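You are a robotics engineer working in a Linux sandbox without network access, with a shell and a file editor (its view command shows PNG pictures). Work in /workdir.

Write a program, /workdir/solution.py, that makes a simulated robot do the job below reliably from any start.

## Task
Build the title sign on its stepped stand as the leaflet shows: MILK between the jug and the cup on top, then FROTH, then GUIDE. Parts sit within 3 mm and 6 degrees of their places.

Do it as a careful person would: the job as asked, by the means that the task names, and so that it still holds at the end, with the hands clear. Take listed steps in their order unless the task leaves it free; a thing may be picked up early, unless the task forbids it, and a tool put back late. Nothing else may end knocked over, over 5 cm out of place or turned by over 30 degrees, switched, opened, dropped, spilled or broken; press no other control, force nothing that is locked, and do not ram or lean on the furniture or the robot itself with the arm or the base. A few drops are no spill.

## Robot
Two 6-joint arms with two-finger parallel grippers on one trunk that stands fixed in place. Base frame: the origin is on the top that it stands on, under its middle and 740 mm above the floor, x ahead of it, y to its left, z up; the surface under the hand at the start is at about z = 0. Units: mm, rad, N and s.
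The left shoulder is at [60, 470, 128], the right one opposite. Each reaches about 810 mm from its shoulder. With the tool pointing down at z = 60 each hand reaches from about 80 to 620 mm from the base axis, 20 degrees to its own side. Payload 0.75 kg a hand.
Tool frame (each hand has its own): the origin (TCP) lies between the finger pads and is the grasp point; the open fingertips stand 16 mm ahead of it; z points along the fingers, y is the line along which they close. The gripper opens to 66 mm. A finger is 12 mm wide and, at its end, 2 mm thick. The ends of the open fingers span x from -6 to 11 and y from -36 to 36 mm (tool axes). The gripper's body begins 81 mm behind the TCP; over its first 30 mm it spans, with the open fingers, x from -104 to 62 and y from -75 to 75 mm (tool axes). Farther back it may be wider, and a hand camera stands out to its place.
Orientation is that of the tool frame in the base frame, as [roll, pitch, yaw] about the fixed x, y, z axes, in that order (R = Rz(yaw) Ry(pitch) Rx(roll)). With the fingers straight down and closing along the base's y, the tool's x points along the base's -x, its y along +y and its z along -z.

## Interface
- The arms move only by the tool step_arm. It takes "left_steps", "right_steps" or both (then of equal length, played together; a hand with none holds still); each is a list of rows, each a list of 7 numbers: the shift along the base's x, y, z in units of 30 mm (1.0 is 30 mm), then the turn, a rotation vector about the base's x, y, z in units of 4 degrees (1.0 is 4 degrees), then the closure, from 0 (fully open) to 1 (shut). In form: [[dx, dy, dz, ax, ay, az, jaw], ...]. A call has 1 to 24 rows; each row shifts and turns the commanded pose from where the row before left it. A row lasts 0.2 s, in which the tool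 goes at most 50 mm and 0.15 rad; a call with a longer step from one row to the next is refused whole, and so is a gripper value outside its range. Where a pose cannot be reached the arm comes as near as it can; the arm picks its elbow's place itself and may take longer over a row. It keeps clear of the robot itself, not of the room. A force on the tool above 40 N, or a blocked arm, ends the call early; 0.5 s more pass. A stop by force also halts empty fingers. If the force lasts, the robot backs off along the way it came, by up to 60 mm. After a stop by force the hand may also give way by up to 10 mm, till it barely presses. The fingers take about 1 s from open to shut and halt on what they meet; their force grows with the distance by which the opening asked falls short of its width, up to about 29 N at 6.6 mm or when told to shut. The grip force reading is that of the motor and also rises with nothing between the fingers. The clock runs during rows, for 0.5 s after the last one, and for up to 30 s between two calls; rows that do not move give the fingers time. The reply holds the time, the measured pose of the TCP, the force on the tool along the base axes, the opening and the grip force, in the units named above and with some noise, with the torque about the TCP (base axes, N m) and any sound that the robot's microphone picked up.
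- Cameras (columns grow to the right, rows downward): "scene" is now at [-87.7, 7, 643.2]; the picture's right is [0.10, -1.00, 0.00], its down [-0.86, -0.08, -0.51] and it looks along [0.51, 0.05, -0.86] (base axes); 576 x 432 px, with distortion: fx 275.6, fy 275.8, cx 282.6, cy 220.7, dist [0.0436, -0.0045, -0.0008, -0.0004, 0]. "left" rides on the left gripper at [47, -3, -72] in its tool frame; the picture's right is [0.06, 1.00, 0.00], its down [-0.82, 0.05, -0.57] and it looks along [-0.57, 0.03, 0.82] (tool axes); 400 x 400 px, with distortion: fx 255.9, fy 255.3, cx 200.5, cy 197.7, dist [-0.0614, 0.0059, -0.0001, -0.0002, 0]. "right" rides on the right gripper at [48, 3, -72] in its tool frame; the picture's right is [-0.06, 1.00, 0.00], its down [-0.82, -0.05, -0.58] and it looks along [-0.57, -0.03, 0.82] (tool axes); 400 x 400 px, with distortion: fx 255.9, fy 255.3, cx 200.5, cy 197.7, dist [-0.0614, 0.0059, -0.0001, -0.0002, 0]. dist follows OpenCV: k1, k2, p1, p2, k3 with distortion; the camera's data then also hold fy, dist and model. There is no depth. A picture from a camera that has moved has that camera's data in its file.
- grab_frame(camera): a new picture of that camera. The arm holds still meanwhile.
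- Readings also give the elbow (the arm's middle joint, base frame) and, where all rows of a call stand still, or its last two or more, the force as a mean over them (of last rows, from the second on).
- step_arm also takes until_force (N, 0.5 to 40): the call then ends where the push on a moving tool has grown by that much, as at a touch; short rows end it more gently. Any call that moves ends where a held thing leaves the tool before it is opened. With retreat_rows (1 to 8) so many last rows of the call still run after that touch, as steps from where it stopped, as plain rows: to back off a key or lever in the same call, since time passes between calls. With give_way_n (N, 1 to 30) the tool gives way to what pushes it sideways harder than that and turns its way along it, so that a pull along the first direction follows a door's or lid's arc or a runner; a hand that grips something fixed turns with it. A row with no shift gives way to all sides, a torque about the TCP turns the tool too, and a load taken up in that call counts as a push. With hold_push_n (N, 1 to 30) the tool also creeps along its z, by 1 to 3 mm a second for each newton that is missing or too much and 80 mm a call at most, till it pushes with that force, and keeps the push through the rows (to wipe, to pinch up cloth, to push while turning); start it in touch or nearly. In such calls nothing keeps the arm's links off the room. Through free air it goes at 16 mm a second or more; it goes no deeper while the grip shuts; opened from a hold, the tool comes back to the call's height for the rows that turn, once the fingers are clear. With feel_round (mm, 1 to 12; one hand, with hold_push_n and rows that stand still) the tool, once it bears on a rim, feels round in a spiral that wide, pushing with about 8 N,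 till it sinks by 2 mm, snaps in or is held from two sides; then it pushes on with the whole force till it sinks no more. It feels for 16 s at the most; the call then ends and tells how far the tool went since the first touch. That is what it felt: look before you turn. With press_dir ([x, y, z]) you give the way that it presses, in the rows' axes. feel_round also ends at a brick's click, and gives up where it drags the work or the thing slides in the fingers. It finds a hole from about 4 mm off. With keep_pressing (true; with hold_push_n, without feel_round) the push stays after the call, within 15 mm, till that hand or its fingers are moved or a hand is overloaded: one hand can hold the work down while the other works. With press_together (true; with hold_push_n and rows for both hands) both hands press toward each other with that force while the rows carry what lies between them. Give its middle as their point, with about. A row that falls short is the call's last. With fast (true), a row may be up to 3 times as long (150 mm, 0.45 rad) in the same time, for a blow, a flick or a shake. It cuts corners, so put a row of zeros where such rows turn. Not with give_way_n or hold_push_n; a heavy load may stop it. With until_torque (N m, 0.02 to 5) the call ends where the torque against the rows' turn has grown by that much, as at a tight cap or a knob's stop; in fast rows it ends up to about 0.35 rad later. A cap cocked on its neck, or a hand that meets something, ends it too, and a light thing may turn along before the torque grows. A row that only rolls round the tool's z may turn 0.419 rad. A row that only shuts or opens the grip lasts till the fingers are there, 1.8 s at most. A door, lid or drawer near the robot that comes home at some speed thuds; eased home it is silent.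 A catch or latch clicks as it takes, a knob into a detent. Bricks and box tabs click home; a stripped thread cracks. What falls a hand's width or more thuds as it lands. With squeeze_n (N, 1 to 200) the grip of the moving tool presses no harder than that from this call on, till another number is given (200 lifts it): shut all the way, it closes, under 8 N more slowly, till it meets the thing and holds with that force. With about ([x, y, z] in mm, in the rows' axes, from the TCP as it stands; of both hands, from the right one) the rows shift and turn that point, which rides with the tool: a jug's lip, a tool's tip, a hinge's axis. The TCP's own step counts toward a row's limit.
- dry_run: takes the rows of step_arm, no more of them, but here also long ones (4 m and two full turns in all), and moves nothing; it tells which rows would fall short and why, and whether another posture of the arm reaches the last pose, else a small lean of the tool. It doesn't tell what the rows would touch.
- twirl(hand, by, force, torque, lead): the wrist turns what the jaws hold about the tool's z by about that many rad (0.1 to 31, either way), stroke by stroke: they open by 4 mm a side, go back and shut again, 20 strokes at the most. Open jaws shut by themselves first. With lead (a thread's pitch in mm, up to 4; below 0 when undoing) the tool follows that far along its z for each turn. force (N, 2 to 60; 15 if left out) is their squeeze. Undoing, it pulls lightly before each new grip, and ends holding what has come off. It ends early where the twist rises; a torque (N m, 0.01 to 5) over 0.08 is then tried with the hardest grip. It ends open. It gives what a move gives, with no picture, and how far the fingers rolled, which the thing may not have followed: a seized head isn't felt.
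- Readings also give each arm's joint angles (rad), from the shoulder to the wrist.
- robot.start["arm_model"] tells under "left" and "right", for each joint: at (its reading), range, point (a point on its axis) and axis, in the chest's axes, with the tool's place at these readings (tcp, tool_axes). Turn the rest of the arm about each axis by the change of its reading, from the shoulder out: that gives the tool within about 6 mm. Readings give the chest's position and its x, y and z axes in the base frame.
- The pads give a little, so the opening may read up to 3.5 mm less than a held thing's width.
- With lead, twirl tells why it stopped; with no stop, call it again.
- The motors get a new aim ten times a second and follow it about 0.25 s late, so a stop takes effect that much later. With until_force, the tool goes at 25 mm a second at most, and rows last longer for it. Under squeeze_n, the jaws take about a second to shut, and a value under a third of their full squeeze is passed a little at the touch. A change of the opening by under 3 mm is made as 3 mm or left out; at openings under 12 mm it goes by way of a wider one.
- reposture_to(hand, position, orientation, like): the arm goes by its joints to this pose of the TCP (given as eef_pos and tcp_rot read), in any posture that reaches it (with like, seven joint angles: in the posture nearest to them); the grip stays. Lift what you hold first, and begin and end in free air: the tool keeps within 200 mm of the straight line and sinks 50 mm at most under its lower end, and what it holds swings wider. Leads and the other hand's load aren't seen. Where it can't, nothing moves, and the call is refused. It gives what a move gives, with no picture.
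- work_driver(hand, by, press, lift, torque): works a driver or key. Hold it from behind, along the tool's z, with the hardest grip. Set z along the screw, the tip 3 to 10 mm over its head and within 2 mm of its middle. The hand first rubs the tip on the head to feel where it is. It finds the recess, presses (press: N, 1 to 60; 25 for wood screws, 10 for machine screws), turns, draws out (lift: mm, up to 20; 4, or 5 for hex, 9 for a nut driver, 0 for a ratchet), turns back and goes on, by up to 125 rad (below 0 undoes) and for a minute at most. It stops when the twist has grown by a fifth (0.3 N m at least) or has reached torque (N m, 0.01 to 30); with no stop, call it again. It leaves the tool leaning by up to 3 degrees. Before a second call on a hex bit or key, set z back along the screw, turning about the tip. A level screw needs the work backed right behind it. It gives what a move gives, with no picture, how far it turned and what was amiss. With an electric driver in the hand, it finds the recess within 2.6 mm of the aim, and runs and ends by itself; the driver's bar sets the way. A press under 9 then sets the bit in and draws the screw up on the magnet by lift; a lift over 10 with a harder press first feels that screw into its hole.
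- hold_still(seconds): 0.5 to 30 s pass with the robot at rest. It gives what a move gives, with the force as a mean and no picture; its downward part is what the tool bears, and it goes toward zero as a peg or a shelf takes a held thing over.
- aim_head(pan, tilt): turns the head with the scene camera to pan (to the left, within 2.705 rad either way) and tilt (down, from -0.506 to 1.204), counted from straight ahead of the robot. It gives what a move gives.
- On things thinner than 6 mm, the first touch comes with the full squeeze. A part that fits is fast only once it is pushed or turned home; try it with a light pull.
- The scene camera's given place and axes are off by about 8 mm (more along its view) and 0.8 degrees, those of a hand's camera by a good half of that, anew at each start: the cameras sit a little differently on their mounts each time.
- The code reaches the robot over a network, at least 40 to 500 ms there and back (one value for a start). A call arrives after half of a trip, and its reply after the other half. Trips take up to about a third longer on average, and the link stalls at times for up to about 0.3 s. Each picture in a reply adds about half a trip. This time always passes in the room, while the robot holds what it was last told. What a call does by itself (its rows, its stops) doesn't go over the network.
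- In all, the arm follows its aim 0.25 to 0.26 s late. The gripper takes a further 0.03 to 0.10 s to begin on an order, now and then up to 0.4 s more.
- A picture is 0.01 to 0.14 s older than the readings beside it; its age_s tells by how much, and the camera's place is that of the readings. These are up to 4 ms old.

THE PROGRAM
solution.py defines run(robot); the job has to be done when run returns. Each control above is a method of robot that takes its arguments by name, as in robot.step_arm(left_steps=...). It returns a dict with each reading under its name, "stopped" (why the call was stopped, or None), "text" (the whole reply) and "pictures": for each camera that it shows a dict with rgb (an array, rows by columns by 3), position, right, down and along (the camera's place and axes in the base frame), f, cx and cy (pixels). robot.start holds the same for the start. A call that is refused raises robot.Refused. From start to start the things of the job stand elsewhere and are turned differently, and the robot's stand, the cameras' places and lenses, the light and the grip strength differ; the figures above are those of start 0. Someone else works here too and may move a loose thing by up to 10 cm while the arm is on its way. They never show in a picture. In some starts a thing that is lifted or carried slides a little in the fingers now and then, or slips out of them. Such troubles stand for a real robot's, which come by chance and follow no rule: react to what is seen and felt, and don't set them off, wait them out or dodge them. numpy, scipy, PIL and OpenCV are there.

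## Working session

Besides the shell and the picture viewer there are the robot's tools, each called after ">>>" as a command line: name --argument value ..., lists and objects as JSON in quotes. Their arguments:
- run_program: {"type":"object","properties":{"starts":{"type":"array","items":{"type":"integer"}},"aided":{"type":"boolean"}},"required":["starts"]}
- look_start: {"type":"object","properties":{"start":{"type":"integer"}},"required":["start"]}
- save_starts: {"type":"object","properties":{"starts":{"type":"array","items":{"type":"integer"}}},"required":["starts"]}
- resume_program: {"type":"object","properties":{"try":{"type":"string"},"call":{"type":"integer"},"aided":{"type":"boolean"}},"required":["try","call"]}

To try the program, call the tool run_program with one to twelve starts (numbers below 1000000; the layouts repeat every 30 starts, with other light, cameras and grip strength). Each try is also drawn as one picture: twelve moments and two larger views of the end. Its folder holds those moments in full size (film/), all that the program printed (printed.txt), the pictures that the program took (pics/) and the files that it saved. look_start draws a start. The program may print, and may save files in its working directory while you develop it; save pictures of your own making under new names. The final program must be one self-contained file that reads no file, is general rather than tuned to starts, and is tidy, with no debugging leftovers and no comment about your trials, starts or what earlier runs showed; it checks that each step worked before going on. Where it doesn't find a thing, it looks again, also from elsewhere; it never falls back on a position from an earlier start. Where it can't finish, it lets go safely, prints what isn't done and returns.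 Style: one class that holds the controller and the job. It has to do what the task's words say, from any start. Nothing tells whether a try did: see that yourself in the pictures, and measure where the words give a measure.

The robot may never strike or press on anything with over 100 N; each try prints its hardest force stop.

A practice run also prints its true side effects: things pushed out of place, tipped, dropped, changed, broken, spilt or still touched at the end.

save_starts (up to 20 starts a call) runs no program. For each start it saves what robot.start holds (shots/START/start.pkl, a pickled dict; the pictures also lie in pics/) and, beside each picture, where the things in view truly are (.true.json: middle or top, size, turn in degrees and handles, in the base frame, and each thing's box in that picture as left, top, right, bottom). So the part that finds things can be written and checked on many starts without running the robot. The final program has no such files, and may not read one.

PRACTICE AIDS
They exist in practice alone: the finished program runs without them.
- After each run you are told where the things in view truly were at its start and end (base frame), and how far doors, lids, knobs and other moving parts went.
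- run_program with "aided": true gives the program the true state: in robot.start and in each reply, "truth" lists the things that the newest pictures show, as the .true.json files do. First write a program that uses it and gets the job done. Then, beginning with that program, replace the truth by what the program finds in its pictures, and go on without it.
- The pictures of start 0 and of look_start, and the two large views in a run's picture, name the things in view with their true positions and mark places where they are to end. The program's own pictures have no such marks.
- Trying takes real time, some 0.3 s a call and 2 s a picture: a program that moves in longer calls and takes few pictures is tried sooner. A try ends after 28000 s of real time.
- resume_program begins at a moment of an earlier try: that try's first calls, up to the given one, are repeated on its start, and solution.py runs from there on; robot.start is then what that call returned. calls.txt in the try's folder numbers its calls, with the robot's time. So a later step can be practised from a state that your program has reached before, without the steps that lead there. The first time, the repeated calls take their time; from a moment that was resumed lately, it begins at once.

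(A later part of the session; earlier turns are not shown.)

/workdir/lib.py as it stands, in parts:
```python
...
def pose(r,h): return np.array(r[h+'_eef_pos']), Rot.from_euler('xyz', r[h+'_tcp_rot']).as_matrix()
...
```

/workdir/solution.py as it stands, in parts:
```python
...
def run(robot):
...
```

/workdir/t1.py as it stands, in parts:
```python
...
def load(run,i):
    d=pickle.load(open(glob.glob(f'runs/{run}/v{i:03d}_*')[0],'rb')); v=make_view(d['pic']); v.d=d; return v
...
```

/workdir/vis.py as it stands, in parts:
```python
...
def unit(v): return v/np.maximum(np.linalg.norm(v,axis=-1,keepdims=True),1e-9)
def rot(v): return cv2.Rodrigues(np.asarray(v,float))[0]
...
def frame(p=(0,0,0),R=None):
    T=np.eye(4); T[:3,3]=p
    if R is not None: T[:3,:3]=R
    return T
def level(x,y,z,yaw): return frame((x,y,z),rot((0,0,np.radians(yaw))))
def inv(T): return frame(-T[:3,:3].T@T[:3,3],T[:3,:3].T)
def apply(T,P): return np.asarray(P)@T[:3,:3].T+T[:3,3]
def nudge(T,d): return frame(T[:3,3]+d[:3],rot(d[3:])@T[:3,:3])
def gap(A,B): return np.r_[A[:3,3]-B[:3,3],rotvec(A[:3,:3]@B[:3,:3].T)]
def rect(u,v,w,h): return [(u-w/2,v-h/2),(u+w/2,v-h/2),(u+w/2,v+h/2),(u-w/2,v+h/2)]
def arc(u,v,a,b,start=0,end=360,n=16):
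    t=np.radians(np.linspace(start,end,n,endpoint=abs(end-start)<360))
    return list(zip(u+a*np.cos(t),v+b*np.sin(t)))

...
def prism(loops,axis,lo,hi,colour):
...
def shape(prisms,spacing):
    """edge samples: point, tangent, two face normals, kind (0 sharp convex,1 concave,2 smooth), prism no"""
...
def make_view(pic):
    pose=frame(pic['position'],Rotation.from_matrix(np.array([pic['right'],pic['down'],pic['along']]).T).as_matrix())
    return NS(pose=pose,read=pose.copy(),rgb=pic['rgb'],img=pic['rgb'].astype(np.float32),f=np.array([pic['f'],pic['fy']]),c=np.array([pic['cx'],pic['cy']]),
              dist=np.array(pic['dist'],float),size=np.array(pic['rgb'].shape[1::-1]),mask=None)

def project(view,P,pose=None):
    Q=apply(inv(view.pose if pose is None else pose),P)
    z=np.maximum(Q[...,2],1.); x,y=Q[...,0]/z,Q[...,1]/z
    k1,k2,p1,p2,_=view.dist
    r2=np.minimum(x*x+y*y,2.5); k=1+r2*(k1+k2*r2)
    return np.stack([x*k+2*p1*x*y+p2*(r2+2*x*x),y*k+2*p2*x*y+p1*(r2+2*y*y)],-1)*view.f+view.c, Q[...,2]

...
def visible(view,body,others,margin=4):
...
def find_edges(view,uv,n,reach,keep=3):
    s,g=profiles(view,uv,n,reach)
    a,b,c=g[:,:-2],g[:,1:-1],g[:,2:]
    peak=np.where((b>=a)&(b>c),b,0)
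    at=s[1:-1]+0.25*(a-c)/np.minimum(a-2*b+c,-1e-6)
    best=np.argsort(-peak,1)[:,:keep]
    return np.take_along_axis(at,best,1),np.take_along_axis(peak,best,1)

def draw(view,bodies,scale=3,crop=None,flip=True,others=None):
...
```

View /workdir/tmp/a.png

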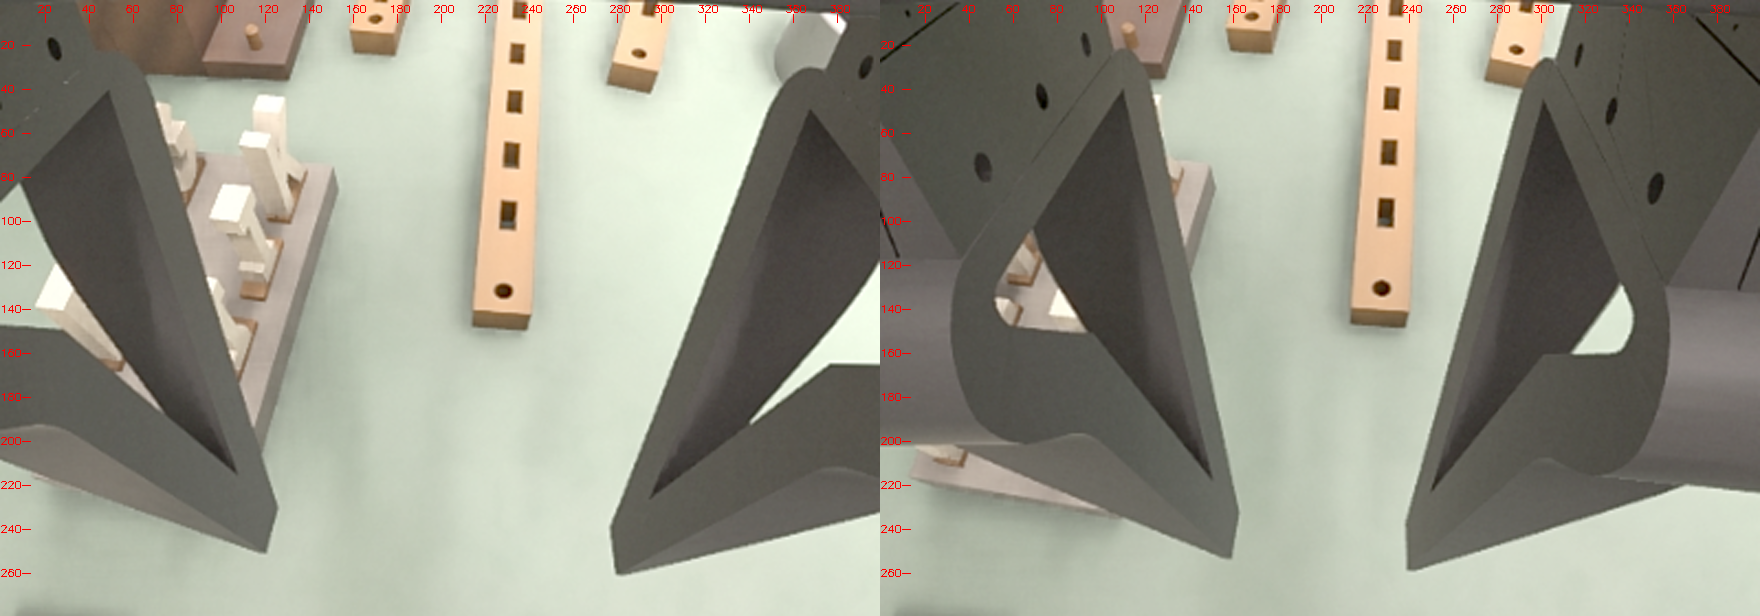

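```bash
cd /workdir; cat > t3.py <<'EOF'
from vis import *
import pickle,glob
from scipy.optimize import least_squares
from scipy.sparse import lil_matrix
np.set_printoptions(precision=2,suppress=True,linewidth=200)
def tv(pic,read,h):
    v=make_view(pic); T=frame(read[h+'_eef_pos'],Rotation.from_euler('xyz',read[h+'_tcp_rot']).as_matrix())
    v.pose=inv(T)@v.pose; v.w=read[h+'_grip_width']; return v
groups=[]
for run in('006_start31','006_start36'):
    g=[]
    for i in(21,22,23,24):
        d=pickle.load(open(glob.glob(f'runs/{run}/v{i:03d}_*')[0],'rb')); g.append(tv(d['pic'],d['read'],'left'))
    groups.append(g)
# hand triangulation
def tri(obs):
    def res(p):
        o=[]
        for v,s,uv in obs:
            o+=list(project(v,np.array([p[0],p[3]+s*(v.w/2+p[1]),p[2]]))[0]-(399-np.array(uv)))
        return o
    r=least_squares(res,[0,0,0,0]); return r.x,np.abs(r.fun).max()
a,b=groups[0][0],groups[0][2]
print('far',tri([(a,1,(125.5,231)),(a,-1,(276,239)),(b,1,(162,233)),(b,-1,(238.5,237))]))
print('near',tri([(a,1,(120,250.5)),(a,-1,(279.5,260)),(b,1,(158.5,253)),(b,-1,(240,258.5))]))
print('hole top',tri([(a,1,(49,41)),(a,-1,(367,49)),(b,1,(110,40)),(b,-1,(301,45))]))
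print('hole tip',tri([(a,1,(107,215)),(a,-1,(294.5,226)),(b,1,(150,218)),(b,-1,(250,223))]))
print('top',tri([(a,1,(48,23.5)),(a,-1,(367,30)),(b,1,(110,22)),(b,-1,(302,26))]))
print('bend',tri([(a,1,(20,192)),(a,-1,(380,212)),(b,1,(92,196)),(b,-1,(302,208))]))
print('hole',tri([(a,1,(25,22)),(a,-1,(393,29)),(b,1,(93,19.5)),(b,-1,(317,24))]))
EOF
python3 t3.py
```

```text
far (array([-5.71,  0.41, 29.12, -0.89]), np.float64(0.18129640026063498))
near (array([ 4.21,  0.59, 28.64, -0.99]), np.float64(0.6394894557833481))
hole top (array([-21.38,   7.39, -43.92,  -0.79]), np.float64(0.4161441579043412))
hole tip (array([-1.77,  2.09,  9.97, -0.86]), np.float64(0.8602494099012006))
top (array([-25.  ,   7.54, -46.89,  -0.57]), np.float64(0.6850149335047035))
bend (array([ 16.52,   5.49, -28.34,  -0.88]), np.float64(1.6890340110557531))
hole (array([-15.95,   7.89, -50.57,  -0.78]), np.float64(0.9632138182616927))
```

```bash
cd /workdir; cat > t4.py <<'EOF'
exec(open('t3.py').read().split('# hand')[0])
for s in range(40):
    d=pickle.load(open(f'shots/{s}/start.pkl','rb'))
    for h in('left','right'): groups.append([tv(d['pictures'][h],d,h)])
# params: far(x,y) near(x,y) at z=16; A top (x,y) at z=-45; C start (x,y) at z=12 ; C end (x,y) at z=-15
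p0=np.array([-5,.45,5,.55,-23.5,6.3,6,3.5,14,12.])
def pts(p,w):
    F=np.array([p[0],p[1],16]);N=np.array([p[2],p[3],16]);A=np.array([p[4],p[5],-45]);C0=np.array([p[6],p[7],12]);C1=np.array([p[8],p[9],-15])
    P=[];T=[];L=[]
    for s in(1,-1):
        m=np.array([1,s,1]);o=np.array([0,s*w/2,0])
        for k,(a,b,ts) in enumerate(((F,A,np.linspace(.05,1,16)),(F,N,np.linspace(.25,.75,5)),(C0,C1,np.linspace(0,1,12)))):
            for t in ts: P.append((a+t*(b-a))*m+o);T.append(unit(b-a)*m*(s if k else -s));L.append(k)
    return np.array(P),np.array(T),np.array(L)
def normals(v,P,T):
    uv=project(v,P)[0];t=unit(project(v,P+T)[0]-uv);return uv,np.c_[-t[:,1],t[:,0]]
D=np.zeros((len(groups),6))
for gi,g in enumerate(groups):
    v=g[0]; v.nom=v.pose.copy()
    for x in g: x.nom=v.nom
    P,T,L=pts(p0,v.w); uv,n=normals(v,P,T)
    lg=cv2.GaussianBlur(np.log(v.img.mean(2)+15),(0,0),1.5); gx=cv2.Sobel(lg,-1,1,0);gy=cv2.Sobel(lg,-1,0,1)
    G=np.stack(np.meshgrid(np.arange(-14,14.1,1),np.arange(-10,10.1,1),np.arange(-20,20.1,1.5),indexing='ij'),-1).reshape(-1,3)
    q=project(v,P[None]-G[:,None])[0].round().astype(int).clip(0,399)
    sc=(gx[q[...,1],q[...,0]]*n[:,0]+gy[q[...,1],q[...,0]]*n[:,1]).clip(-1,1).mean(1)
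    if gi==0: print(sc.max(),sc.min())
    D[gi,:3]=G[np.argmax(np.abs(sc))]
p=p0.copy()
for it,reach in enumerate((6,4,3,2)):
    obs=[]
    for gi,g in enumerate(groups):
        for v in g:
            v.pose=nudge(v.nom,D[gi]); P,T,L=pts(p,v.w); uv,n=normals(v,P,T)
            at,pk=find_edges(v,uv,n,reach,1); ok=(pk[:,0]>15)&(uv>4).all(1)&(uv<395).all(1)
            if v.w<30: ok&=L<2
            obs.append((gi,v,ok,(uv+at*n)[ok],n[ok]))
    def res(x):
        p=x[:10];D=x[10:].reshape(-1,6);o=[];cache={}
        for gi,v,ok,m,n in obs:
            if v.w not in cache: cache[v.w]=pts(p,v.w)[0]
            o.append(((project(v,cache[v.w][ok],nudge(v.nom,D[gi]))[0]-m)*n).sum(1)/0.3)
        o.append((D/np.array([5,5,8,.01,.01,.01])).ravel()); o.append([(p[0]+p[2])*100])
        return np.concatenate(o)
    nr=sum(ok.sum() for _,_,ok,_,_ in obs); S=lil_matrix((nr+D.size+1,10+D.size)); k=0
    for gi,v,ok,m,n in obs: S[k:k+ok.sum(),:10]=1; S[k:k+ok.sum(),10+6*gi:16+6*gi]=1; k+=ok.sum()
    for i in range(D.size): S[k+i,10+i]=1
    S[-1,:10]=1
    r=least_squares(res,np.r_[p,D.ravel()],jac_sparsity=S,loss='soft_l1',x_scale='jac',max_nfev=25)
    p=r.x[:10];D=r.x[10:].reshape(-1,6)
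    print(p,np.median(np.abs(r.fun[:nr]))*.3)
R=groups[0][0].nom[:3,:3]
print('mean',D.mean(0)[:3],np.degrees(D.mean(0)[3:]),'sd',D.std(0)[:3],np.degrees(D.std(0)[3:]))
Dc=D[:,:3]@R; print('cam axes mean',Dc.mean(0),'sd',Dc.std(0),'min',Dc.min(0),'max',Dc.max(0)); print(D[:,:3].min(0),D[:,:3].max(0))
print(D[:6])
EOF
time python3 t4.py
```

```text
0.14252802282258714 -0.9220197399682644
[ -3.26  -0.06   3.26  -0.02 -25.2    6.11   7.52   3.43  13.29  14.87] 0.07120765596319874
[ -2.77  -0.07   2.77  -0.04 -25.04   6.15   7.88   3.65  13.32  15.31] 0.0643464924138232
[ -2.28  -0.07   2.28  -0.04 -24.53   6.14   8.38   3.63  13.79  15.34] 0.060362963784730245
[ -1.77  -0.07   1.77  -0.05 -24.04   6.15   8.89   3.63  14.3   15.33] 0.059262925217724645
mean [ 0.04 -1.08 -0.33] [-0.07  0.01 -0.06] sd [4.05 2.65 4.56] [0.4  0.29 0.42]
cam axes mean [-1.08  0.11 -0.33] sd [2.66 3.04 5.28] min [ -8.34  -8.99 -12.82] max [ 4.99  6.4  12.  ]
[ -8.74  -8.32 -11.95] [10.75  4.67 12.92]
[[  3.27  -0.41 -11.48  -0.01  -0.    -0.01]
 [  1.6   -1.58   3.48  -0.01  -0.     0.01]
 [ 10.75  -4.2    0.01  -0.01   0.    -0.01]
 [ -3.11  -0.11   1.58   0.01  -0.     0.  ]
 [  1.44  -2.09  -7.32  -0.     0.01  -0.  ]
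 [  3.62   1.43  -1.58  -0.     0.    -0.  ]]
real	0m23.335s
user	0m21.907s
sys	0m1.421s
```

```bash
cd /workdir; sed -i 's/o.append(\[(p\[0\]+p\[2\])\*100\])/o.append([(p[2]-p[0]-10)*100])/; s/p0=np.array(\[-5,.45,5,.55,-23.5,6.3,6,3.5,14,12.\])/p0=np.array([-1.5,-.07,8.5,-.05,-23.8,6.15,9.2,3.63,14.6,15.3])/; s/(6,4,3,2)/(5,3,2,2,2,2)/; s/max_nfev=25/max_nfev=60,tr_options=dict(atol=1e-10,btol=1e-10)/' t4.py; cat >> t4.py <<'EOF'
ims=[]
for gi,vi in((0,0),(0,2),(0,3),(1,3),(2,0),(3,0)):
    v=groups[gi][vi]; im=cv2.resize((255*(v.rgb[:,:,::-1]/255.)**.6).astype(np.uint8),None,fx=1.5,fy=1.5)
    v.pose=nudge(v.nom,D[gi])
    for q in project(v,np.vstack([pts(p,v.w)[0],[[0,0,0],[p[0],v.w/2,16],[p[2],v.w/2,16]]]))[0]: cv2.circle(im,tuple(int(x) for x in ((q+.5)*1.5-.5)*4),4,(0,0,255),-1,cv2.LINE_AA,2)
    ims.append(im[::-1,::-1][:450])
cv2.imwrite('tmp/a.png',np.vstack([np.hstack(ims[:3]),np.hstack(ims[3:])]))
print('left',D[2::2].mean(0),'right',D[3::2].mean(0))
EOF
time python3 t4.py
```

```text
0.10916646530703615 -0.9768582279284683
[ -1.74  -0.07   8.26  -0.   -24.02   6.14   8.93   3.58  14.32  15.32] 0.06935225497472129
[ -1.75  -0.07   8.25   0.01 -24.01   6.14   8.89   3.69  14.3   15.36] 0.06274875207225614
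[ -1.75  -0.07   8.25   0.   -24.02   6.14   8.88   3.69  14.3   15.35] 0.06115087139686116
[ -1.75  -0.07   8.25   0.   -24.03   6.14   8.88   3.69  14.3   15.35] 0.06114653614337003
[ -1.75  -0.07   8.25   0.   -24.03   6.14   8.88   3.69  14.3   15.35] 0.0612318953724306
[ -1.74  -0.07   8.26   0.   -24.02   6.14   8.88   3.7   14.29  15.36] 0.06116539115783317
mean [ 0.05 -1.07 -0.34] [-0.07  0.01 -0.05] sd [4.05 2.63 4.55] [0.41 0.28 0.41]
cam axes mean [-1.06  0.11 -0.34] sd [2.64 3.03 5.28] min [ -8.3   -8.98 -12.89] max [ 4.97  6.44 11.97]
[ -8.74  -8.28 -11.94] [10.75  4.65 12.89]
[[  3.27  -0.41 -11.49  -0.01  -0.    -0.01]
 [  1.6   -1.57   3.42  -0.01  -0.     0.01]
 [ 10.75  -4.19  -0.02  -0.01   0.    -0.01]
 [ -3.1   -0.1    1.57   0.01  -0.     0.  ]
 [  1.44  -2.08  -7.38  -0.     0.01  -0.  ]
 [  3.63   1.44  -1.58  -0.     0.    -0.  ]]
left [-0.29 -1.19 -0.13 -0.01  0.   -0.  ] right [ 0.26 -0.95 -0.36  0.   -0.    0.  ]
real	0m19.224s
user	0m18.088s
sys	0m1.193s
```

View /workdir/tmp/a.png

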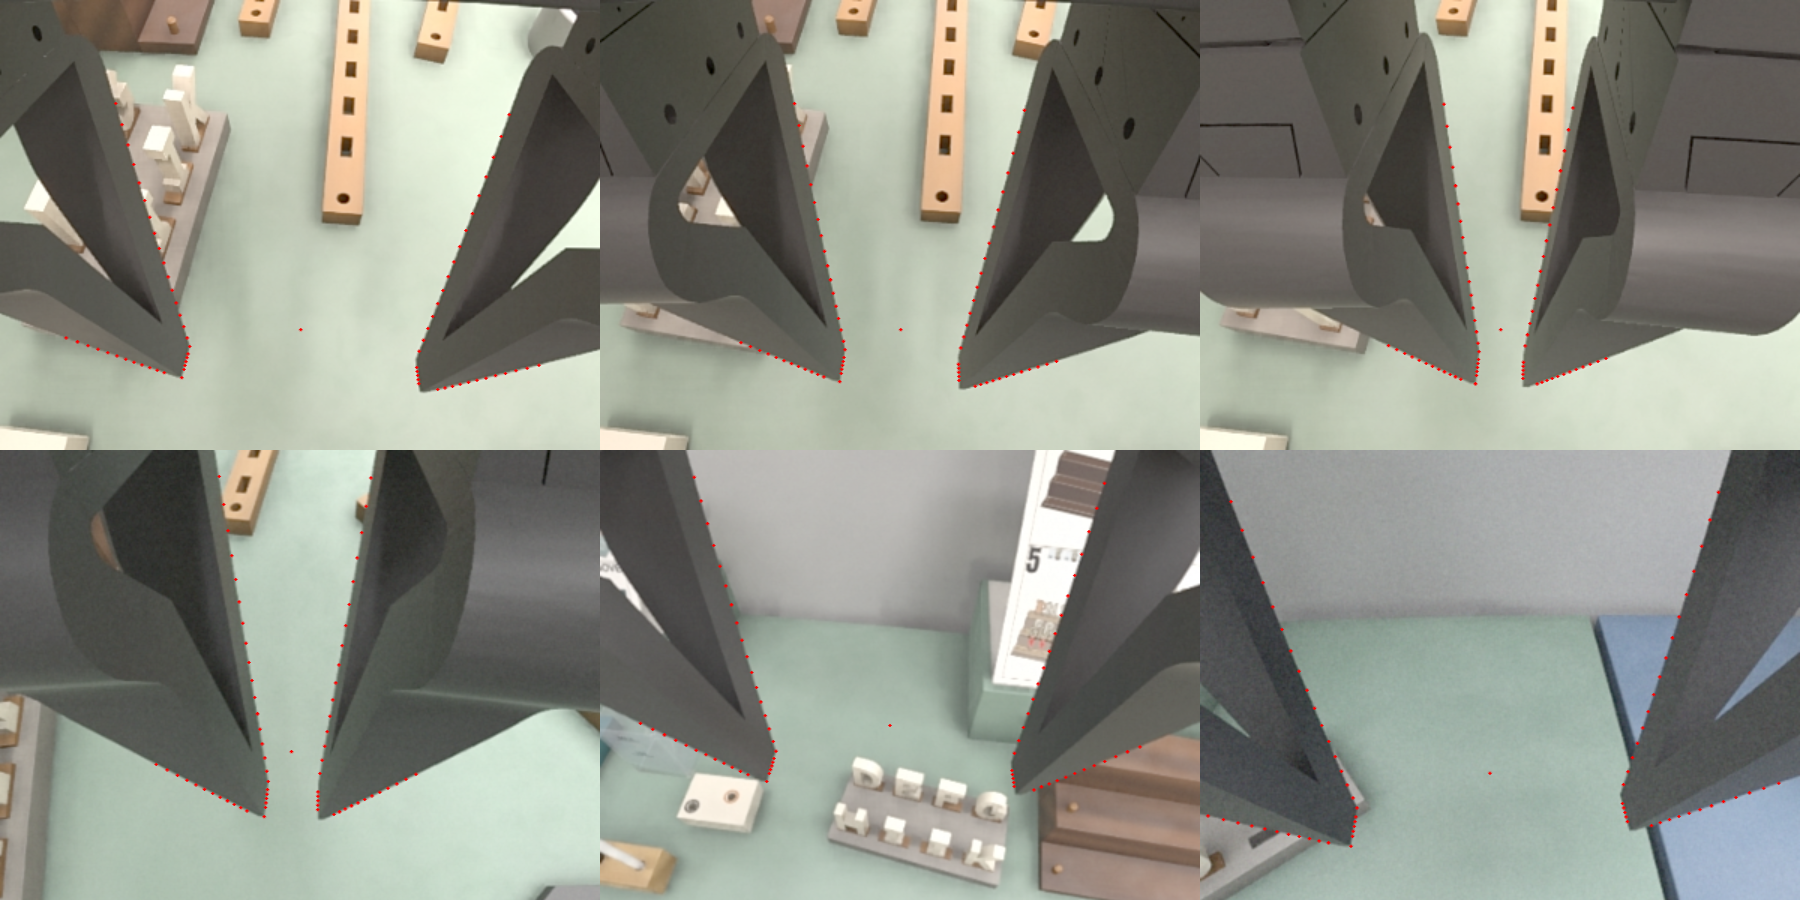

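```bash
cd /workdir; cat >> vis.py <<'EOF'

# finger outline lines in the tool frame (one finger, inner tip at y=0)
FINGER_LINES=[((-2.8,.25,13),(-24,6.14,-45),16),((.75,-.05,16),(5.75,-.02,16),5),((8.88,3.7,12),(14.3,15.35,-15),12)]
FINGER_HULL=np.array([(-1.75,0,16),(8.25,0,16),(8.3,2.2,16),(14.3,15.4,-15),(20,21,-30),(28,8,-48),(28,26,-48),(30,8,-58),(-27,6.8,-52),(-29,7.5,-60),(-27,26,-55),(-10,20,-20),(-22,8,-75),(25,8,-70),(25,60,-70),(-22,60,-70)])
def finger_points(w):
    P=[];T=[]
    for s in(1,-1):
        for k,(a,b,n) in enumerate(FINGER_LINES):
            q=np.linspace(a,b,n)*(1,s,1)+(0,s*w/2,0); P.append(q); T.append(np.tile(unit(q[1]-q[0])*(s if k else -s),(n,1)))
    return np.vstack(P),np.vstack(T)
def normals(v,P,T):
    uv=project(v,P)[0];t=unit(project(v,P+T)[0]-uv);return uv,np.c_[-t[:,1],t[:,0]]
def fit_mount(v,nominal,w):
    from scipy.optimize import least_squares
    v=NS(**vars(v)); v.pose=nominal
    P,T=finger_points(w); uv,n=normals(v,P,T)
    lg=cv2.GaussianBlur(np.log(v.img.mean(2)+15),(0,0),1.5); gx=cv2.Sobel(lg,-1,1,0);gy=cv2.Sobel(lg,-1,0,1)
    G=np.stack(np.meshgrid(np.arange(-14,14.1,1),np.arange(-10,10.1,1),np.arange(-20,20.1,1.5),indexing='ij'),-1).reshape(-1,3)
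    q=project(v,P[None]-G[:,None])[0].round().astype(int).clip(0,399)
    sc=(gx[q[...,1],q[...,0]]*n[:,0]+gy[q[...,1],q[...,0]]*n[:,1]).clip(-1,1).mean(1)
    d=np.r_[G[np.argmin(sc)],0,0,0]
    for reach in(4,2,2):
        v.pose=nudge(nominal,d); uv,n=normals(v,P,T); at,pk=find_edges(v,uv,n,reach,1)
        ok=(pk[:,0]>10)&(uv>4).all(1)&(uv<395).all(1); m=(uv+at*n)[ok]
        d=least_squares(lambda d:np.r_[((project(v,P[ok],nudge(nominal,d))[0]-m)*n[ok]).sum(1)/.3,d/(5,5,8,.01,.01,.01)],d,loss='soft_l1',x_scale='jac').x
    return nudge(nominal,d)
def finger_mask(v,mount,w,grow=3):
    m=np.zeros(v.rgb.shape[:2],np.uint8)
    for s in(1,-1):
        P=FINGER_HULL*(1,s,1)+(0,s*w/2,0)
        for idx in(range(12),[5,6,7,8,9,10,12,13,14,15]):
            Q=P[list(idx)]; Q=np.vstack([Q+(Q[i]-Q)*t for i in range(len(Q)) for t in(0,.25,.5)])
            cv2.fillConvexPoly(m,cv2.convexHull(project(v,Q,mount)[0].clip(-3000,3000).round().astype(np.int32)),1)
    return cv2.dilate(m,cv2.getStructuringElement(cv2.MORPH_ELLIPSE,(2*grow+1,)*2))

def thin(e,step=3.):
    """keep about one sample in every step pixels"""
    c=np.cumsum(np.minimum(e.length,step))/step
    k=np.floor(c)>np.floor(np.r_[0,c[:-1]])
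    return NS(**{a:b[k] for a,b in vars(e).items()})

def jac(view,P,n):
    """d(n.uv)/dP"""
    Q=apply(inv(view.pose),P); z=Q[:,2]; x,y=Q[:,0]/z,Q[:,1]/z; r2=x*x+y*y
    k1,k2=view.dist[:2]; k=1+r2*(k1+k2*r2); dk=2*(k1+2*k2*r2)
    m=n*view.f; dot=(m[:,0]*x+m[:,1]*y)*dk; a,b=m[:,0]*k+dot*x,m[:,1]*k+dot*y
    return np.c_[a,b,-a*x-b*y]/z[:,None]@view.pose[:3,:3].T

def fit(view,bodies,cam_sigma,reaches=(8,4,2),others=None):
    """bodies have .sigma (6) or None; returns stats"""
    others=others or bodies
    movers=[view]+[b for b in bodies if b.sigma is not None]
    prior=[m.pose.copy() if getattr(m,'prior',None) is None else m.prior for m in movers]
    info=1/np.concatenate([cam_sigma]+[b.sigma for b in movers[1:]])**2
    for reach in reaches:
        obs=[]
        for b in bodies:
            e=thin(visible(view,b,others))
            if len(e.i): e.at,e.peak=find_edges(view,e.uv,e.n,reach); obs.append((b,e))
        for it in range(6):
            scale=max(0.5,reach*0.6**(it+1))
            H=np.diag(info); g=-info*np.concatenate([gap(m.pose,p) for m,p in zip(movers,prior)])
            for b,e in obs:
                P=apply(b.pose,b.shape.P[e.i])
                r=e.at-((project(view,P)[0]-e.uv)*e.n).sum(1)[:,None]
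                q=np.clip((e.peak-4)/20,0,1)*np.sqrt(e.peak/np.maximum(e.peak[:,:1],1))
                w=q/(1+(r/scale)**2)**2; k=w.argmax(1)[:,None]
                e.r=np.take_along_axis(r,k,1)[:,0]; e.w=np.take_along_axis(w,k,1)[:,0]; e.q=np.take_along_axis(q,k,1)[:,0]
                e.m=e.uv+np.take_along_axis(e.at,k,1)*e.n
                d=jac(view,P,e.n); J=np.zeros((len(P),len(info)))
                J[:,:6]=-np.c_[d,np.cross(P-view.pose[:3,3],d)]
                for j,m in enumerate(movers):
                    if m is b: J[:,6*j:6*j+6]=np.c_[d,np.cross(P-b.pose[:3,3],d)]
                w=e.w/(2*scale)**2
                H+=J.T@(J*w[:,None]); g+=J.T@(w*e.r)
            step=np.linalg.solve(H,g)
            for j,m in enumerate(movers): m.pose=nudge(m.pose,step[6*j:6*j+6])
    return NS(obs=obs,cov=np.linalg.inv(H),score=sum(e.w.sum() for b,e in obs)/max(1,sum(len(e.w) for b,e in obs)))

def edge_maps(view,blur=1.5):
    im=cv2.GaussianBlur(np.sqrt(view.img+8),(0,0),1.0); gx=cv2.Sobel(im,-1,1,0);gy=cv2.Sobel(im,-1,0,1)
    maps=[]
    xx,xy,yy=(gx*gx).sum(2),(gx*gy).sum(2),(gy*gy).sum(2)
    for a in np.arange(8)*np.pi/8:
        c,s=np.cos(a),np.sin(a)
        along=np.sqrt(np.maximum(c*c*xx+2*c*s*xy+s*s*yy,0)); across=np.sqrt(np.maximum(s*s*xx-2*c*s*xy+c*c*yy,0))
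        m=np.tanh(np.maximum(along-1.5*across-.5,0)/4).astype(np.float32)
        if view.mask is not None: m[view.mask>0]=0.15
        maps.append(cv2.GaussianBlur(m,(0,0),blur))
    return np.array(maps)
def coarse(view,bodies,span=36,top=5):
    maps=edge_maps(view); es=[thin(visible(view,b,bodies),7) for b in bodies]
    P=np.vstack([apply(b.pose,b.shape.P[e.i]) for b,e in zip(bodies,es)]); n=np.vstack([e.n for e in es])
    ang=np.arctan2(n[:,1],n[:,0]); dist=np.median(project(view,P)[1]); out=[]
    pad=np.pad(maps,((0,0),(2*span+40,)*2,(2*span+40,)*2),constant_values=.15)
    for roll in np.radians(np.arange(-6,6.1,1.5)):
        for dz in(-.08,-.04,0,.04,.08):
            T=view.pose@frame((0,0,dz*dist),rot((0,0,roll)))
            uv=project(view,P,T)[0].round().astype(int).clip(-35,435)+2*span+40; o=np.round((ang-roll)/np.pi*8).astype(int)%8
            acc=np.zeros((span+1,span+1),np.float32)
            for (u,v),k in zip(uv,o): acc+=pad[k,v-span:v+span+1:2,u-span:u+span+1:2]
            j,i=np.unravel_index(acc.argmax(),acc.shape); du,dv=2*i-span,2*j-span
            out.append((acc.max()/len(P),T@frame(R=rot((dv/view.f[0]/1.1,-du/view.f[0]/1.1,0)))))
    out.sort(key=lambda x:-x[0]); return out[:top]
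EOF
cat > dev.py <<'EOF'
from vis import *
import pickle,glob,json
np.set_printoptions(precision=2,suppress=True,linewidth=200)
MOUNT={}
def tool(read,h): return frame(read[h+'_eef_pos'],Rotation.from_euler('xyz',read[h+'_tcp_rot']).as_matrix())
def load(run,i):
    d=pickle.load(open(glob.glob(f'runs/{run}/v{i:03d}_*')[0],'rb')); v=make_view(d['pic']); v.d=d; h=v.hand=d['cam']; v.name=(run,i)
    if h!='scene':
        v.tool=tool(d['read'],h); v.w=d['read'][h+'_grip_width']
        if (run,h) not in MOUNT:
            s=pickle.load(open('shots/%s/start.pkl'%run.split('start')[1],'rb')); u=make_view(s['pictures'][h])
            MOUNT[run,h]=fit_mount(u,inv(tool(s,h))@u.pose,s[h+'_grip_width'])
        v.mount=MOUNT[run,h]; v.pose=v.tool@v.mount; v.read=v.pose.copy(); v.mask=finger_mask(v,v.mount,v.w)
    return v
def grid(ims,cols,out='tmp/a.png'):
    ims=list(ims)
    while len(ims)%cols: ims.append(ims[0]*0)
    cv2.imwrite(out,np.vstack([np.hstack(ims[i:i+cols]) for i in range(0,len(ims),cols)]))
def stand(px=128,pr=4,ph=10.5,z0=10,z1=58,z2=106,py=0,L=284,D=156,y1=26):
    pr_=[prism([[(-D/2,0),(D/2,0),(D/2,z2),(y1,z2),(y1,z1),(-y1,z1),(-y1,z0),(-D/2,z0)]],'x',-L/2,L/2,'brown')]
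    for y,z in((-52,z0),(0,z1),(52,z2)):
        for x in(-px,px): pr_.append(prism([arc(x,y+py,pr,pr,n=24)],'z',z,z+ph,'tan'))
    return pr_
def rail(n,pitch=42,w=19,h=9,px=128,r=4.5,L=280,W=28,H=16):
    return [prism([rect(0,0,L,W)]+[rect((i-(n-1)/2)*pitch,0,w,h) for i in range(n)]+[arc(x,0,r,r,n=24) for x in(-px,px)],'z',0,H,'tan')]
def rack(L=184,W=96,H=18,w=19,h=9,pitch=46,row=28):
    return [prism([rect(0,0,L,W)]+[rect((i-1.5)*pitch,y,w,h) for i in range(4) for y in(-row,row)],'z',0,H,'grey')]
def base(fw=34,fh=4,ft=12,tw=18,tt=8,th=9):
    return [prism([rect(0,0,fw,ft)],'z',0,fh,'foot'),prism([rect(0,0,tw,tt)],'z',-th,0,'foot')]
PL=np.array([3,3,1e-3,1e-5,1e-5,.03])
CAM=np.array([15,15,15,.07,.07,.07])
def truths(run):
    s=run.split('start')[1]; T=[]
    for c in('scene','left','right'):
        for t in json.load(open(f'shots/{s}/pics/000_{c}.true.json'))['things']:
            if not any(t['name']==u['name'] and t['centre']==u['centre'] for u in T): T.append(t)
    return T
def world(run,sh):
    B={}
    for t in truths(run):
        x,y,z=t['centre']; a=t['yaw']; n=t['name']
        if n.startswith('stepped'): B['stand']=NS(kind='stand',pose=level(x,y,0,a))
        if n.startswith('six'): B['r6']=NS(kind='rail6',pose=level(x,y,0,a))
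        if n.startswith('five'): B['r5b' if 'r5a' in B else 'r5a']=NS(kind='rail5',pose=level(x,y,0,a))
        if n=='letter d': B['rackl']=NS(kind='rack',pose=level(x,y,0,a)@frame((69,-28,0)))
        if n=='letter m': B['rackr']=NS(kind='rack',pose=level(x,y,0,a)@frame((23,-28,0)))
    for k,b in B.items(): b.shape=sh[b.kind]; b.sigma=None; b.name=k
    return B
def locate(v,B,reaches=(8,5,3,2)):
    best=None; p0=v.pose.copy(); v.prior=p0
    for s,T in coarse(v,B,top=3):
        v.pose=T; r=fit(v,B,CAM,reaches)
        if best is None or r.score>best[0]: best=(r.score,v.pose.copy())
    v.pose=best[1]; return best[0]
EOF
cat > t5.py <<'EOF'
from dev import *
sh=dict(stand=shape(stand(),4),rail5=shape(rail(5),2.5),rail6=shape(rail(6),2.5),rack=shape(rack(),3))
ims=[]
for run,ids in(('005_start0',(1,9,10,11,12,18,6,8,15)),('006_start31',(9,13,21))):
    B=list(world(run,sh).values())
    for i in ids:
        v=load(run,i); s=locate(v,B); g=gap(v.pose,v.read); print(i,'%.2f'%s,g[:3],np.degrees(g[3:]))
        im=draw(v,B,1.125); m=cv2.resize(v.mask,None,fx=1.125,fy=1.125)[::-1,::-1]>0; im[m]=im[m]//2+(60,0,0); ims.append(im)
grid(ims,4)
EOF
time python3 t5.py
```

```text
1 0.53 [ 3.    0.4  -1.66] [-0.05  1.03  1.48]
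9 0.43 [ 3.88 -5.78 -0.61] [0.55 0.7  1.5 ]
10 0.29 [ 0.47 -0.53 -1.56] [-0.99  0.26  0.89]
11 0.41 [ 4.92 -2.88 -0.72] [0.42 1.77 1.28]
12 0.41 [ 0.14 -4.11  1.97] [-0.23 -0.54  1.31]
18 0.32 [-5.3   7.73 -3.75] [-3.45  1.72  5.12]
6 0.34 [-7.25  0.97  3.82] [-1.33 -0.54  0.44]
8 0.30 [ 3.76 -1.98  8.8 ] [-0.3   1.8   1.18]
15 0.34 [ 1.1  -4.71 -0.2 ] [ 0.18 -0.18  1.43]
9 0.30 [-0.09 -0.08 -3.05] [ 0.76 -0.21  0.76]
13 0.31 [-5.4  -4.18  3.93] [ 0.99 -1.47 -0.01]
21 0.44 [ 5.47  4.38 -6.64] [-0.21  1.    0.74]
real	0m4.076s
user	0m3.994s
sys	0m0.243s
```

View /workdir/tmp/a.png

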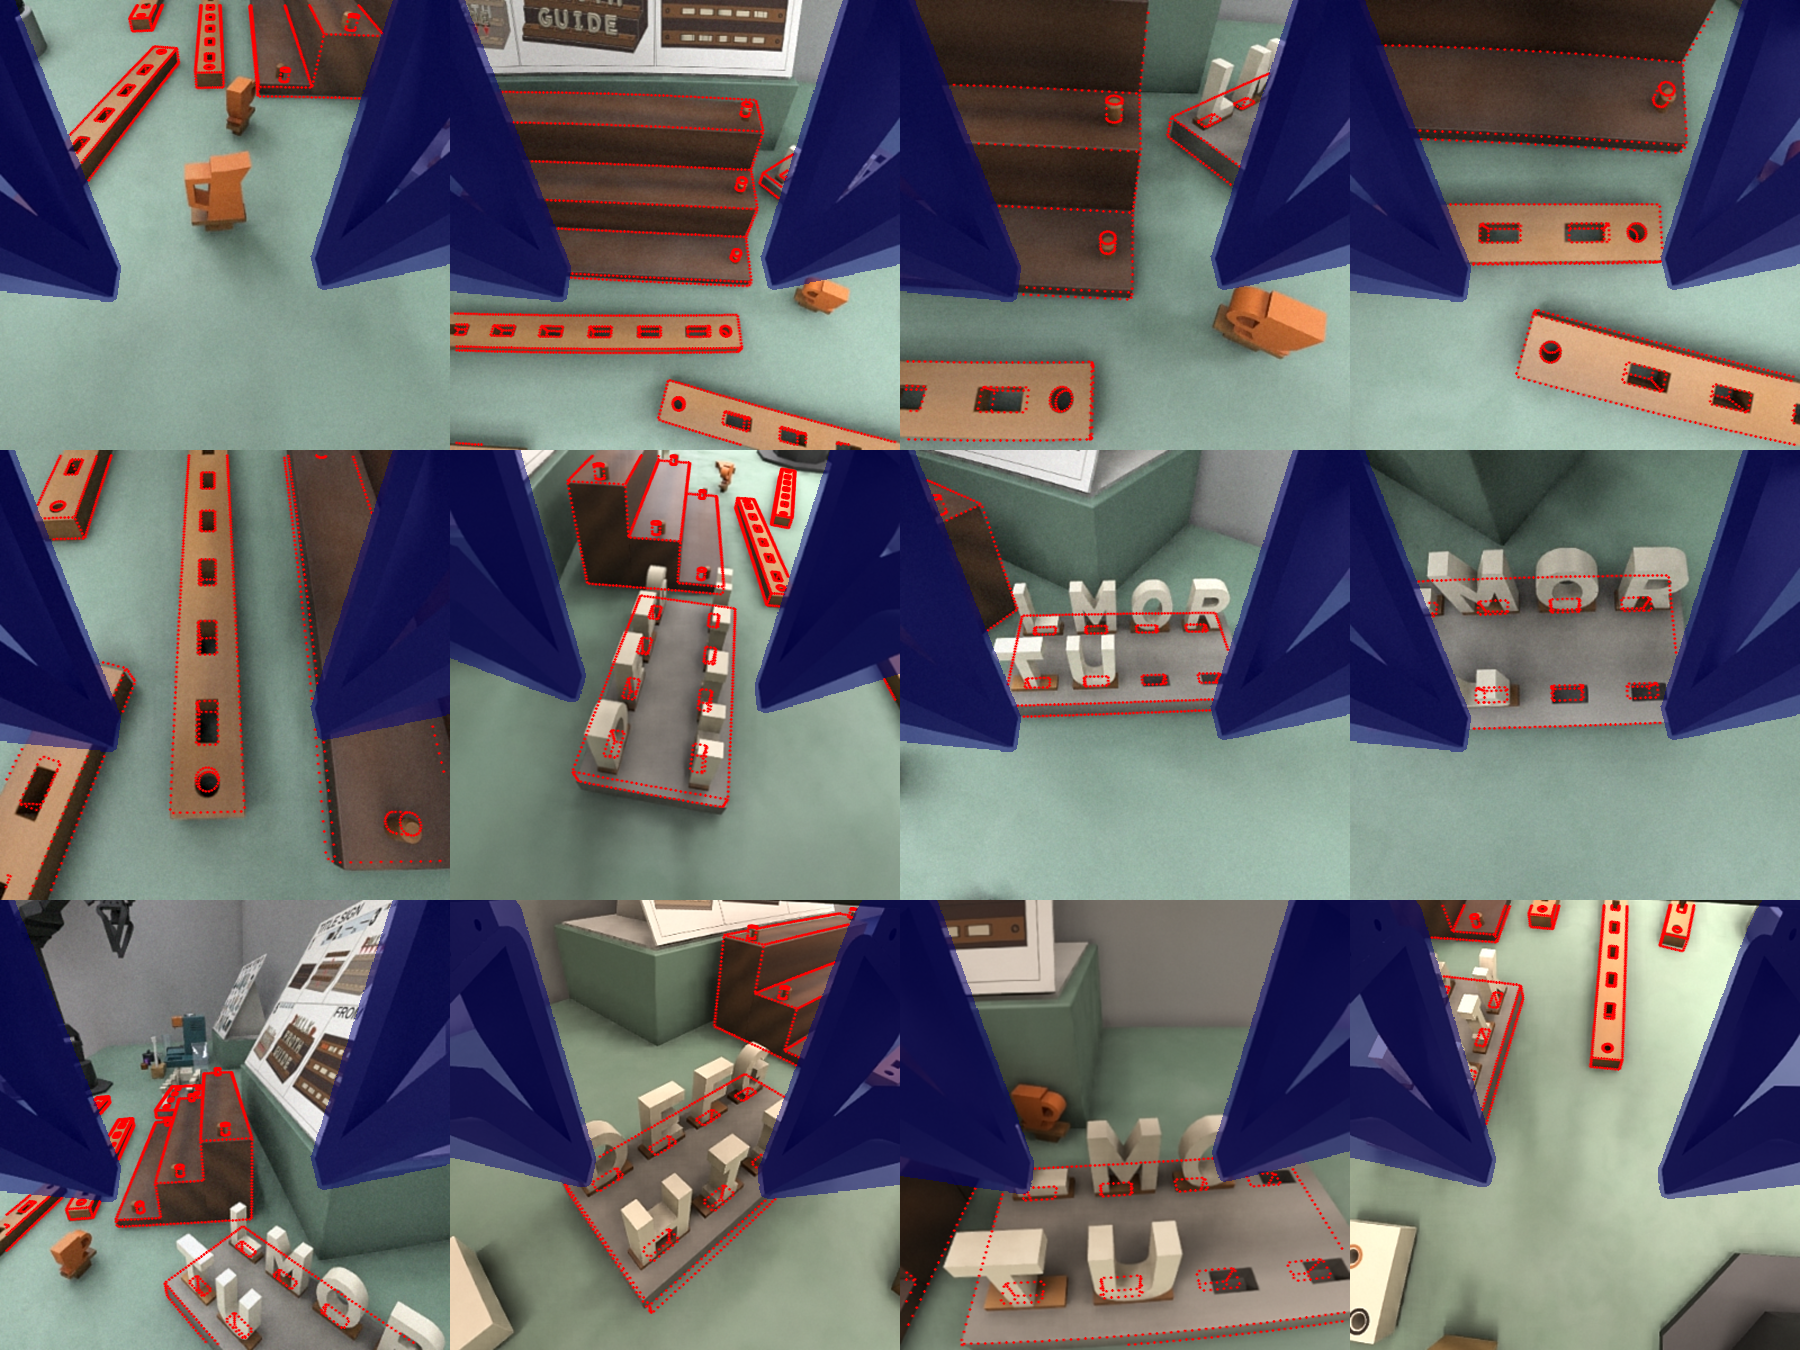

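```bash
cd /workdir; cat > ba.py <<'EOF'
from dev import *
from scipy.sparse import csr_matrix, hstack, vstack, diags
def ends(prisms):
    """all candidate edges in fixed order"""
    out=[]
    for pr in prisms:
        for ring in pr.rings:
            for i in range(len(ring)):
                p,q=ring[i],ring[(i+1)%len(ring)]
                for a,b in((np.r_[p,pr.lo],np.r_[q,pr.lo]),(np.r_[p,pr.hi],np.r_[q,pr.hi]),(np.r_[p,pr.lo],np.r_[p,pr.hi])): out.append((a@pr.axes,b@pr.axes))
    return np.array(out)
def dshape(fn,par,names,s):
    E0=ends(fn(par)); mid=E0[:,0][None]+s.t[:,None,None]*(E0[:,1]-E0[:,0])[None]
    idx=np.linalg.norm(mid-s.P[:,None],axis=2).argmin(1); out={}
    for n in names:
        q=dict(par); q[n]+=1e-3; d=(ends(fn(q))-E0)/1e-3
        if np.abs(d).max()>1e-6: out[n]=d[idx,0]+s.t[:,None]*(d[idx,1]-d[idx,0])
    return out
def bundle(views,kinds,par,free,rounds=(4,3,2,2),psig=3.,verbose=True):
    """kinds: name->(fn(par)->prisms, spacing); view.B list of bodies (kind,pose,sigma,prior, optional parent/rel)"""
    bodies=[]
    for v in views:
        for b in v.B:
            if b.sigma is not None and not any(b is c for c in bodies): bodies.append(b)
    for b in bodies:
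        if getattr(b,'prior',None) is None: b.prior=b.pose.copy()
    col={id(m):len(free)+6*i for i,m in enumerate(views+bodies)}; N=len(free)+6*(len(views)+len(bodies)); par0=dict(par)
    for reach in rounds:
        sh={k:shape(fn(par),sp) for k,(fn,sp) in kinds.items()}; ds={k:dshape(kinds[k][0],par,free,sh[k]) for k in sh}
        rows=[]
        for v in views:
            for b in v.B: b.shape=sh[b.kind]
            for b in v.B:
                if getattr(b,'mute',0): continue
                e=thin(visible(v,b,v.B),2)
                if not len(e.i): continue
                at,pk=find_edges(v,e.uv,e.n,reach); q=np.clip((pk-6)/25,0,1)*np.sqrt(pk/np.maximum(pk[:,:1],1))
                P=apply(b.pose,b.shape.P[e.i]); d=jac(v,P,e.n); J=np.zeros((len(P),N))
                c=col[id(v)]; J[:,c:c+6]=-np.c_[d,np.cross(P-v.pose[:3,3],d)]
                if b.sigma is not None: c=col[id(b)]; J[:,c:c+6]=np.c_[d,np.cross(P-b.pose[:3,3],d)]
                for n,dP in ds[b.kind].items(): J[:,free.index(n)]=((dP[e.i]@b.pose[:3,:3].T)*d).sum(1)
                rows.append((csr_matrix(J),at,q))
        J=vstack([r[0] for r in rows]).tocsr(); at=np.vstack([r[1] for r in rows]); q=np.vstack([r[2] for r in rows])
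        info=1/np.concatenate([np.full(len(free),psig)]+[CAM]*len(views)+[b.sigma for b in bodies])**2
        off=np.concatenate([[par[n]-par0[n] for n in free]]+[gap(v.pose,v.read) for v in views]+[gap(b.pose,b.prior) for b in bodies])
        x=np.zeros(N)
        for it in range(8):
            sc=max(.5,reach*.7**(it+1)); r=at-(J@x)[:,None]; w=q/(1+(r/sc)**2)**2; k=w.argmax(1)[:,None]
            w=np.take_along_axis(w,k,1)[:,0]; a=np.take_along_axis(at,k,1)[:,0]; r=a-J@x
            H=(J.T@diags(w/(2*sc)**2)@J).toarray()+np.diag(info); x=np.linalg.solve(H,J.T@(w/(2*sc)**2*a)-info*off)
        for i,n in enumerate(free): par[n]+=x[i]
        for m in views+bodies: m.pose=nudge(m.pose,x[col[id(m)]:col[id(m)]+6])
        if verbose: print('reach',reach,'n',len(w),'meanw %.3f'%w.mean(),'rms %.3f'%np.sqrt((w*r*r).sum()/w.sum()))
    sd=np.sqrt(np.diag(np.linalg.inv(H)))
    sh={k:shape(fn(par),sp) for k,(fn,sp) in kinds.items()}
    for v in views:
        for b in v.B: b.shape=sh[b.kind]
    return {n:sd[i] for i,n in enumerate(free)}
def sub(par,pre): return {k[len(pre):]:v for k,v in par.items() if k.startswith(pre)}
EOF
cat > t6.py <<'EOF'
from ba import *
par=dict(s_px=128,s_pr=4,s_ph=10.5,s_z0=10,s_z1=58,s_z2=106,s_py=0,s_L=284,s_D=156,s_y1=26,r_pitch=42,r_w=19,r_h=9,r_px=128,r_r=4.5,r_W=28,r_H=16,k_L=184,k_W=88,k_H=18,k_w=19,k_h=9,k_pitch=46,k_row=28)
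kinds=dict(stand=(lambda p:stand(**sub(p,'s_')),3),rail5=(lambda p:rail(5,**sub(p,'r_')),2),rail6=(lambda p:rail(6,**sub(p,'r_')),2),rack=(lambda p:rack(**sub(p,'k_')),2))
sh={k:shape(fn(par),sp) for k,(fn,sp) in kinds.items()}
V=[]
for run,ids in(('005_start0',(1,2,3,4,5,6,7,8,9,10,11,12,15,18)),('006_start31',(4,9,12,13,14,15,16,17,18,19,20,21,26)),('006_start36',(9,12,13,14,15,16,17,18,19,20,21))):
    B=list(world(run,sh).values())
    for i in ids:
        v=load(run,i); s=locate(v,B); v.B=B; g=gap(v.pose,v.read)
        if s>.2: V.append(v)
        else: print('drop',run,i,s)
    for b in B: b.sigma=np.array([1,1,1e-3,1e-5,1e-5,.01])
sd=bundle(V,kinds,par,list(par),(4,3,3,2,2,2))
print(' '.join('%s=%.2f(%.2f)'%(k,v,sd[k]) for k,v in par.items()))
grid([draw(v,v.B,1.125) for v in V[::3]][:12],4)
EOF
time python3 t6.py
```

```text
reach 4 n 27126 meanw 0.432 rms 0.198
reach 3 n 28088 meanw 0.471 rms 0.186
reach 3 n 28291 meanw 0.476 rms 0.184
reach 2 n 28366 meanw 0.479 rms 0.182
reach 2 n 28320 meanw 0.479 rms 0.182
reach 2 n 28383 meanw 0.480 rms 0.182
s_px=127.88(0.24) s_pr=3.93(0.04) s_ph=11.03(0.09) s_z0=11.47(0.07) s_z1=57.67(0.09) s_z2=103.73(0.12) s_py=-5.02(0.09) s_L=283.06(0.45) s_D=155.78(0.17) s_y1=26.08(0.06) r_pitch=41.06(0.04) r_w=18.92(0.10) r_h=8.99(0.06) r_px=128.08(0.09) r_r=4.68(0.05) r_W=27.76(0.05) r_H=15.14(0.08) k_L=187.86(0.24) k_W=91.35(0.13) k_H=17.74(0.08) k_w=20.64(0.07) k_h=10.24(0.04) k_pitch=46.09(0.07) k_row=27.75(0.04)
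real	0m17.500s
user	0m17.124s
sys	0m0.531s
```

```bash
cd /workdir; cat > t6.py <<'EOF'
from ba import *
par=dict(s_px=128,s_pr=4,s_ph=11.5,s_z0=12,s_z1=58,s_z2=104,s_py=-5,s_L=284,s_D=156,s_y1=26,p5=41,p6=41,r_w=19,r_h=9,r_px=128,r_r=4.7,r_W=28,r_H=16,k_L=188,k_W=92,k_H=18,k_w=20.6,k_h=10.4,k_pitch=46,k_row=28)
kinds=dict(stand=(lambda p:stand(**sub(p,'s_')),3),rail5=(lambda p:rail(5,p['p5'],**sub(p,'r_')),2),rail6=(lambda p:rail(6,p['p6'],**sub(p,'r_')),2),rack=(lambda p:rack(**sub(p,'k_')),2))
sh={k:shape(fn(par),sp) for k,(fn,sp) in kinds.items()}
V=[]
for run,ids in(('005_start0',(1,2,3,4,5,6,7,8,9,10,11,12,15,18)),('006_start31',(4,9,12,13,14,15,16,17,18,19,20,21,26)),('006_start36',(9,12,13,14,15,16,17,18,19,20,21))):
    B=list(world(run,sh).values())
    for i in ids:
        v=load(run,i); s=locate(v,B); v.B=B; g=gap(v.pose,v.read)
        if s>.2: V.append(v)
        else: print('drop',run,i,s)
    for b in B: b.sigma=np.array([1,1,1e-3,1e-5,1e-5,.01])
sd=bundle(V,kinds,par,list(par),(3,2,2,2))
print(' '.join('%s=%.2f(%.2f)'%(k,v,sd[k]) for k,v in par.items()))
grid([draw(V[10],V[10].B,5,(120,110,180,150)),draw(V[11],V[11].B,5,(110,190,180,150)),draw(V[9],V[9].B,5,(0,250,180,150)),draw(V[4],V[4].B,5,(100,10,180,150))],2)
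EOF
time python3 t6.py
```

```text
reach 3 n 28381 meanw 0.474 rms 0.186
reach 2 n 28407 meanw 0.483 rms 0.181
reach 2 n 28354 meanw 0.483 rms 0.181
reach 2 n 28416 meanw 0.484 rms 0.181
s_px=127.43(0.23) s_pr=3.93(0.04) s_ph=11.09(0.09) s_z0=11.50(0.07) s_z1=57.71(0.09) s_z2=103.73(0.12) s_py=-5.04(0.09) s_L=282.13(0.43) s_D=155.64(0.17) s_y1=26.03(0.06) p5=41.07(0.07) p6=41.04(0.05) r_w=18.91(0.10) r_h=8.99(0.06) r_px=128.05(0.09) r_r=4.68(0.05) r_W=27.75(0.05) r_H=15.14(0.08) k_L=188.09(0.23) k_W=91.42(0.12) k_H=17.77(0.08) k_w=20.67(0.07) k_h=10.25(0.04) k_pitch=46.14(0.06) k_row=27.77(0.04)
real	0m14.845s
user	0m14.676s
sys	0m0.459s
```

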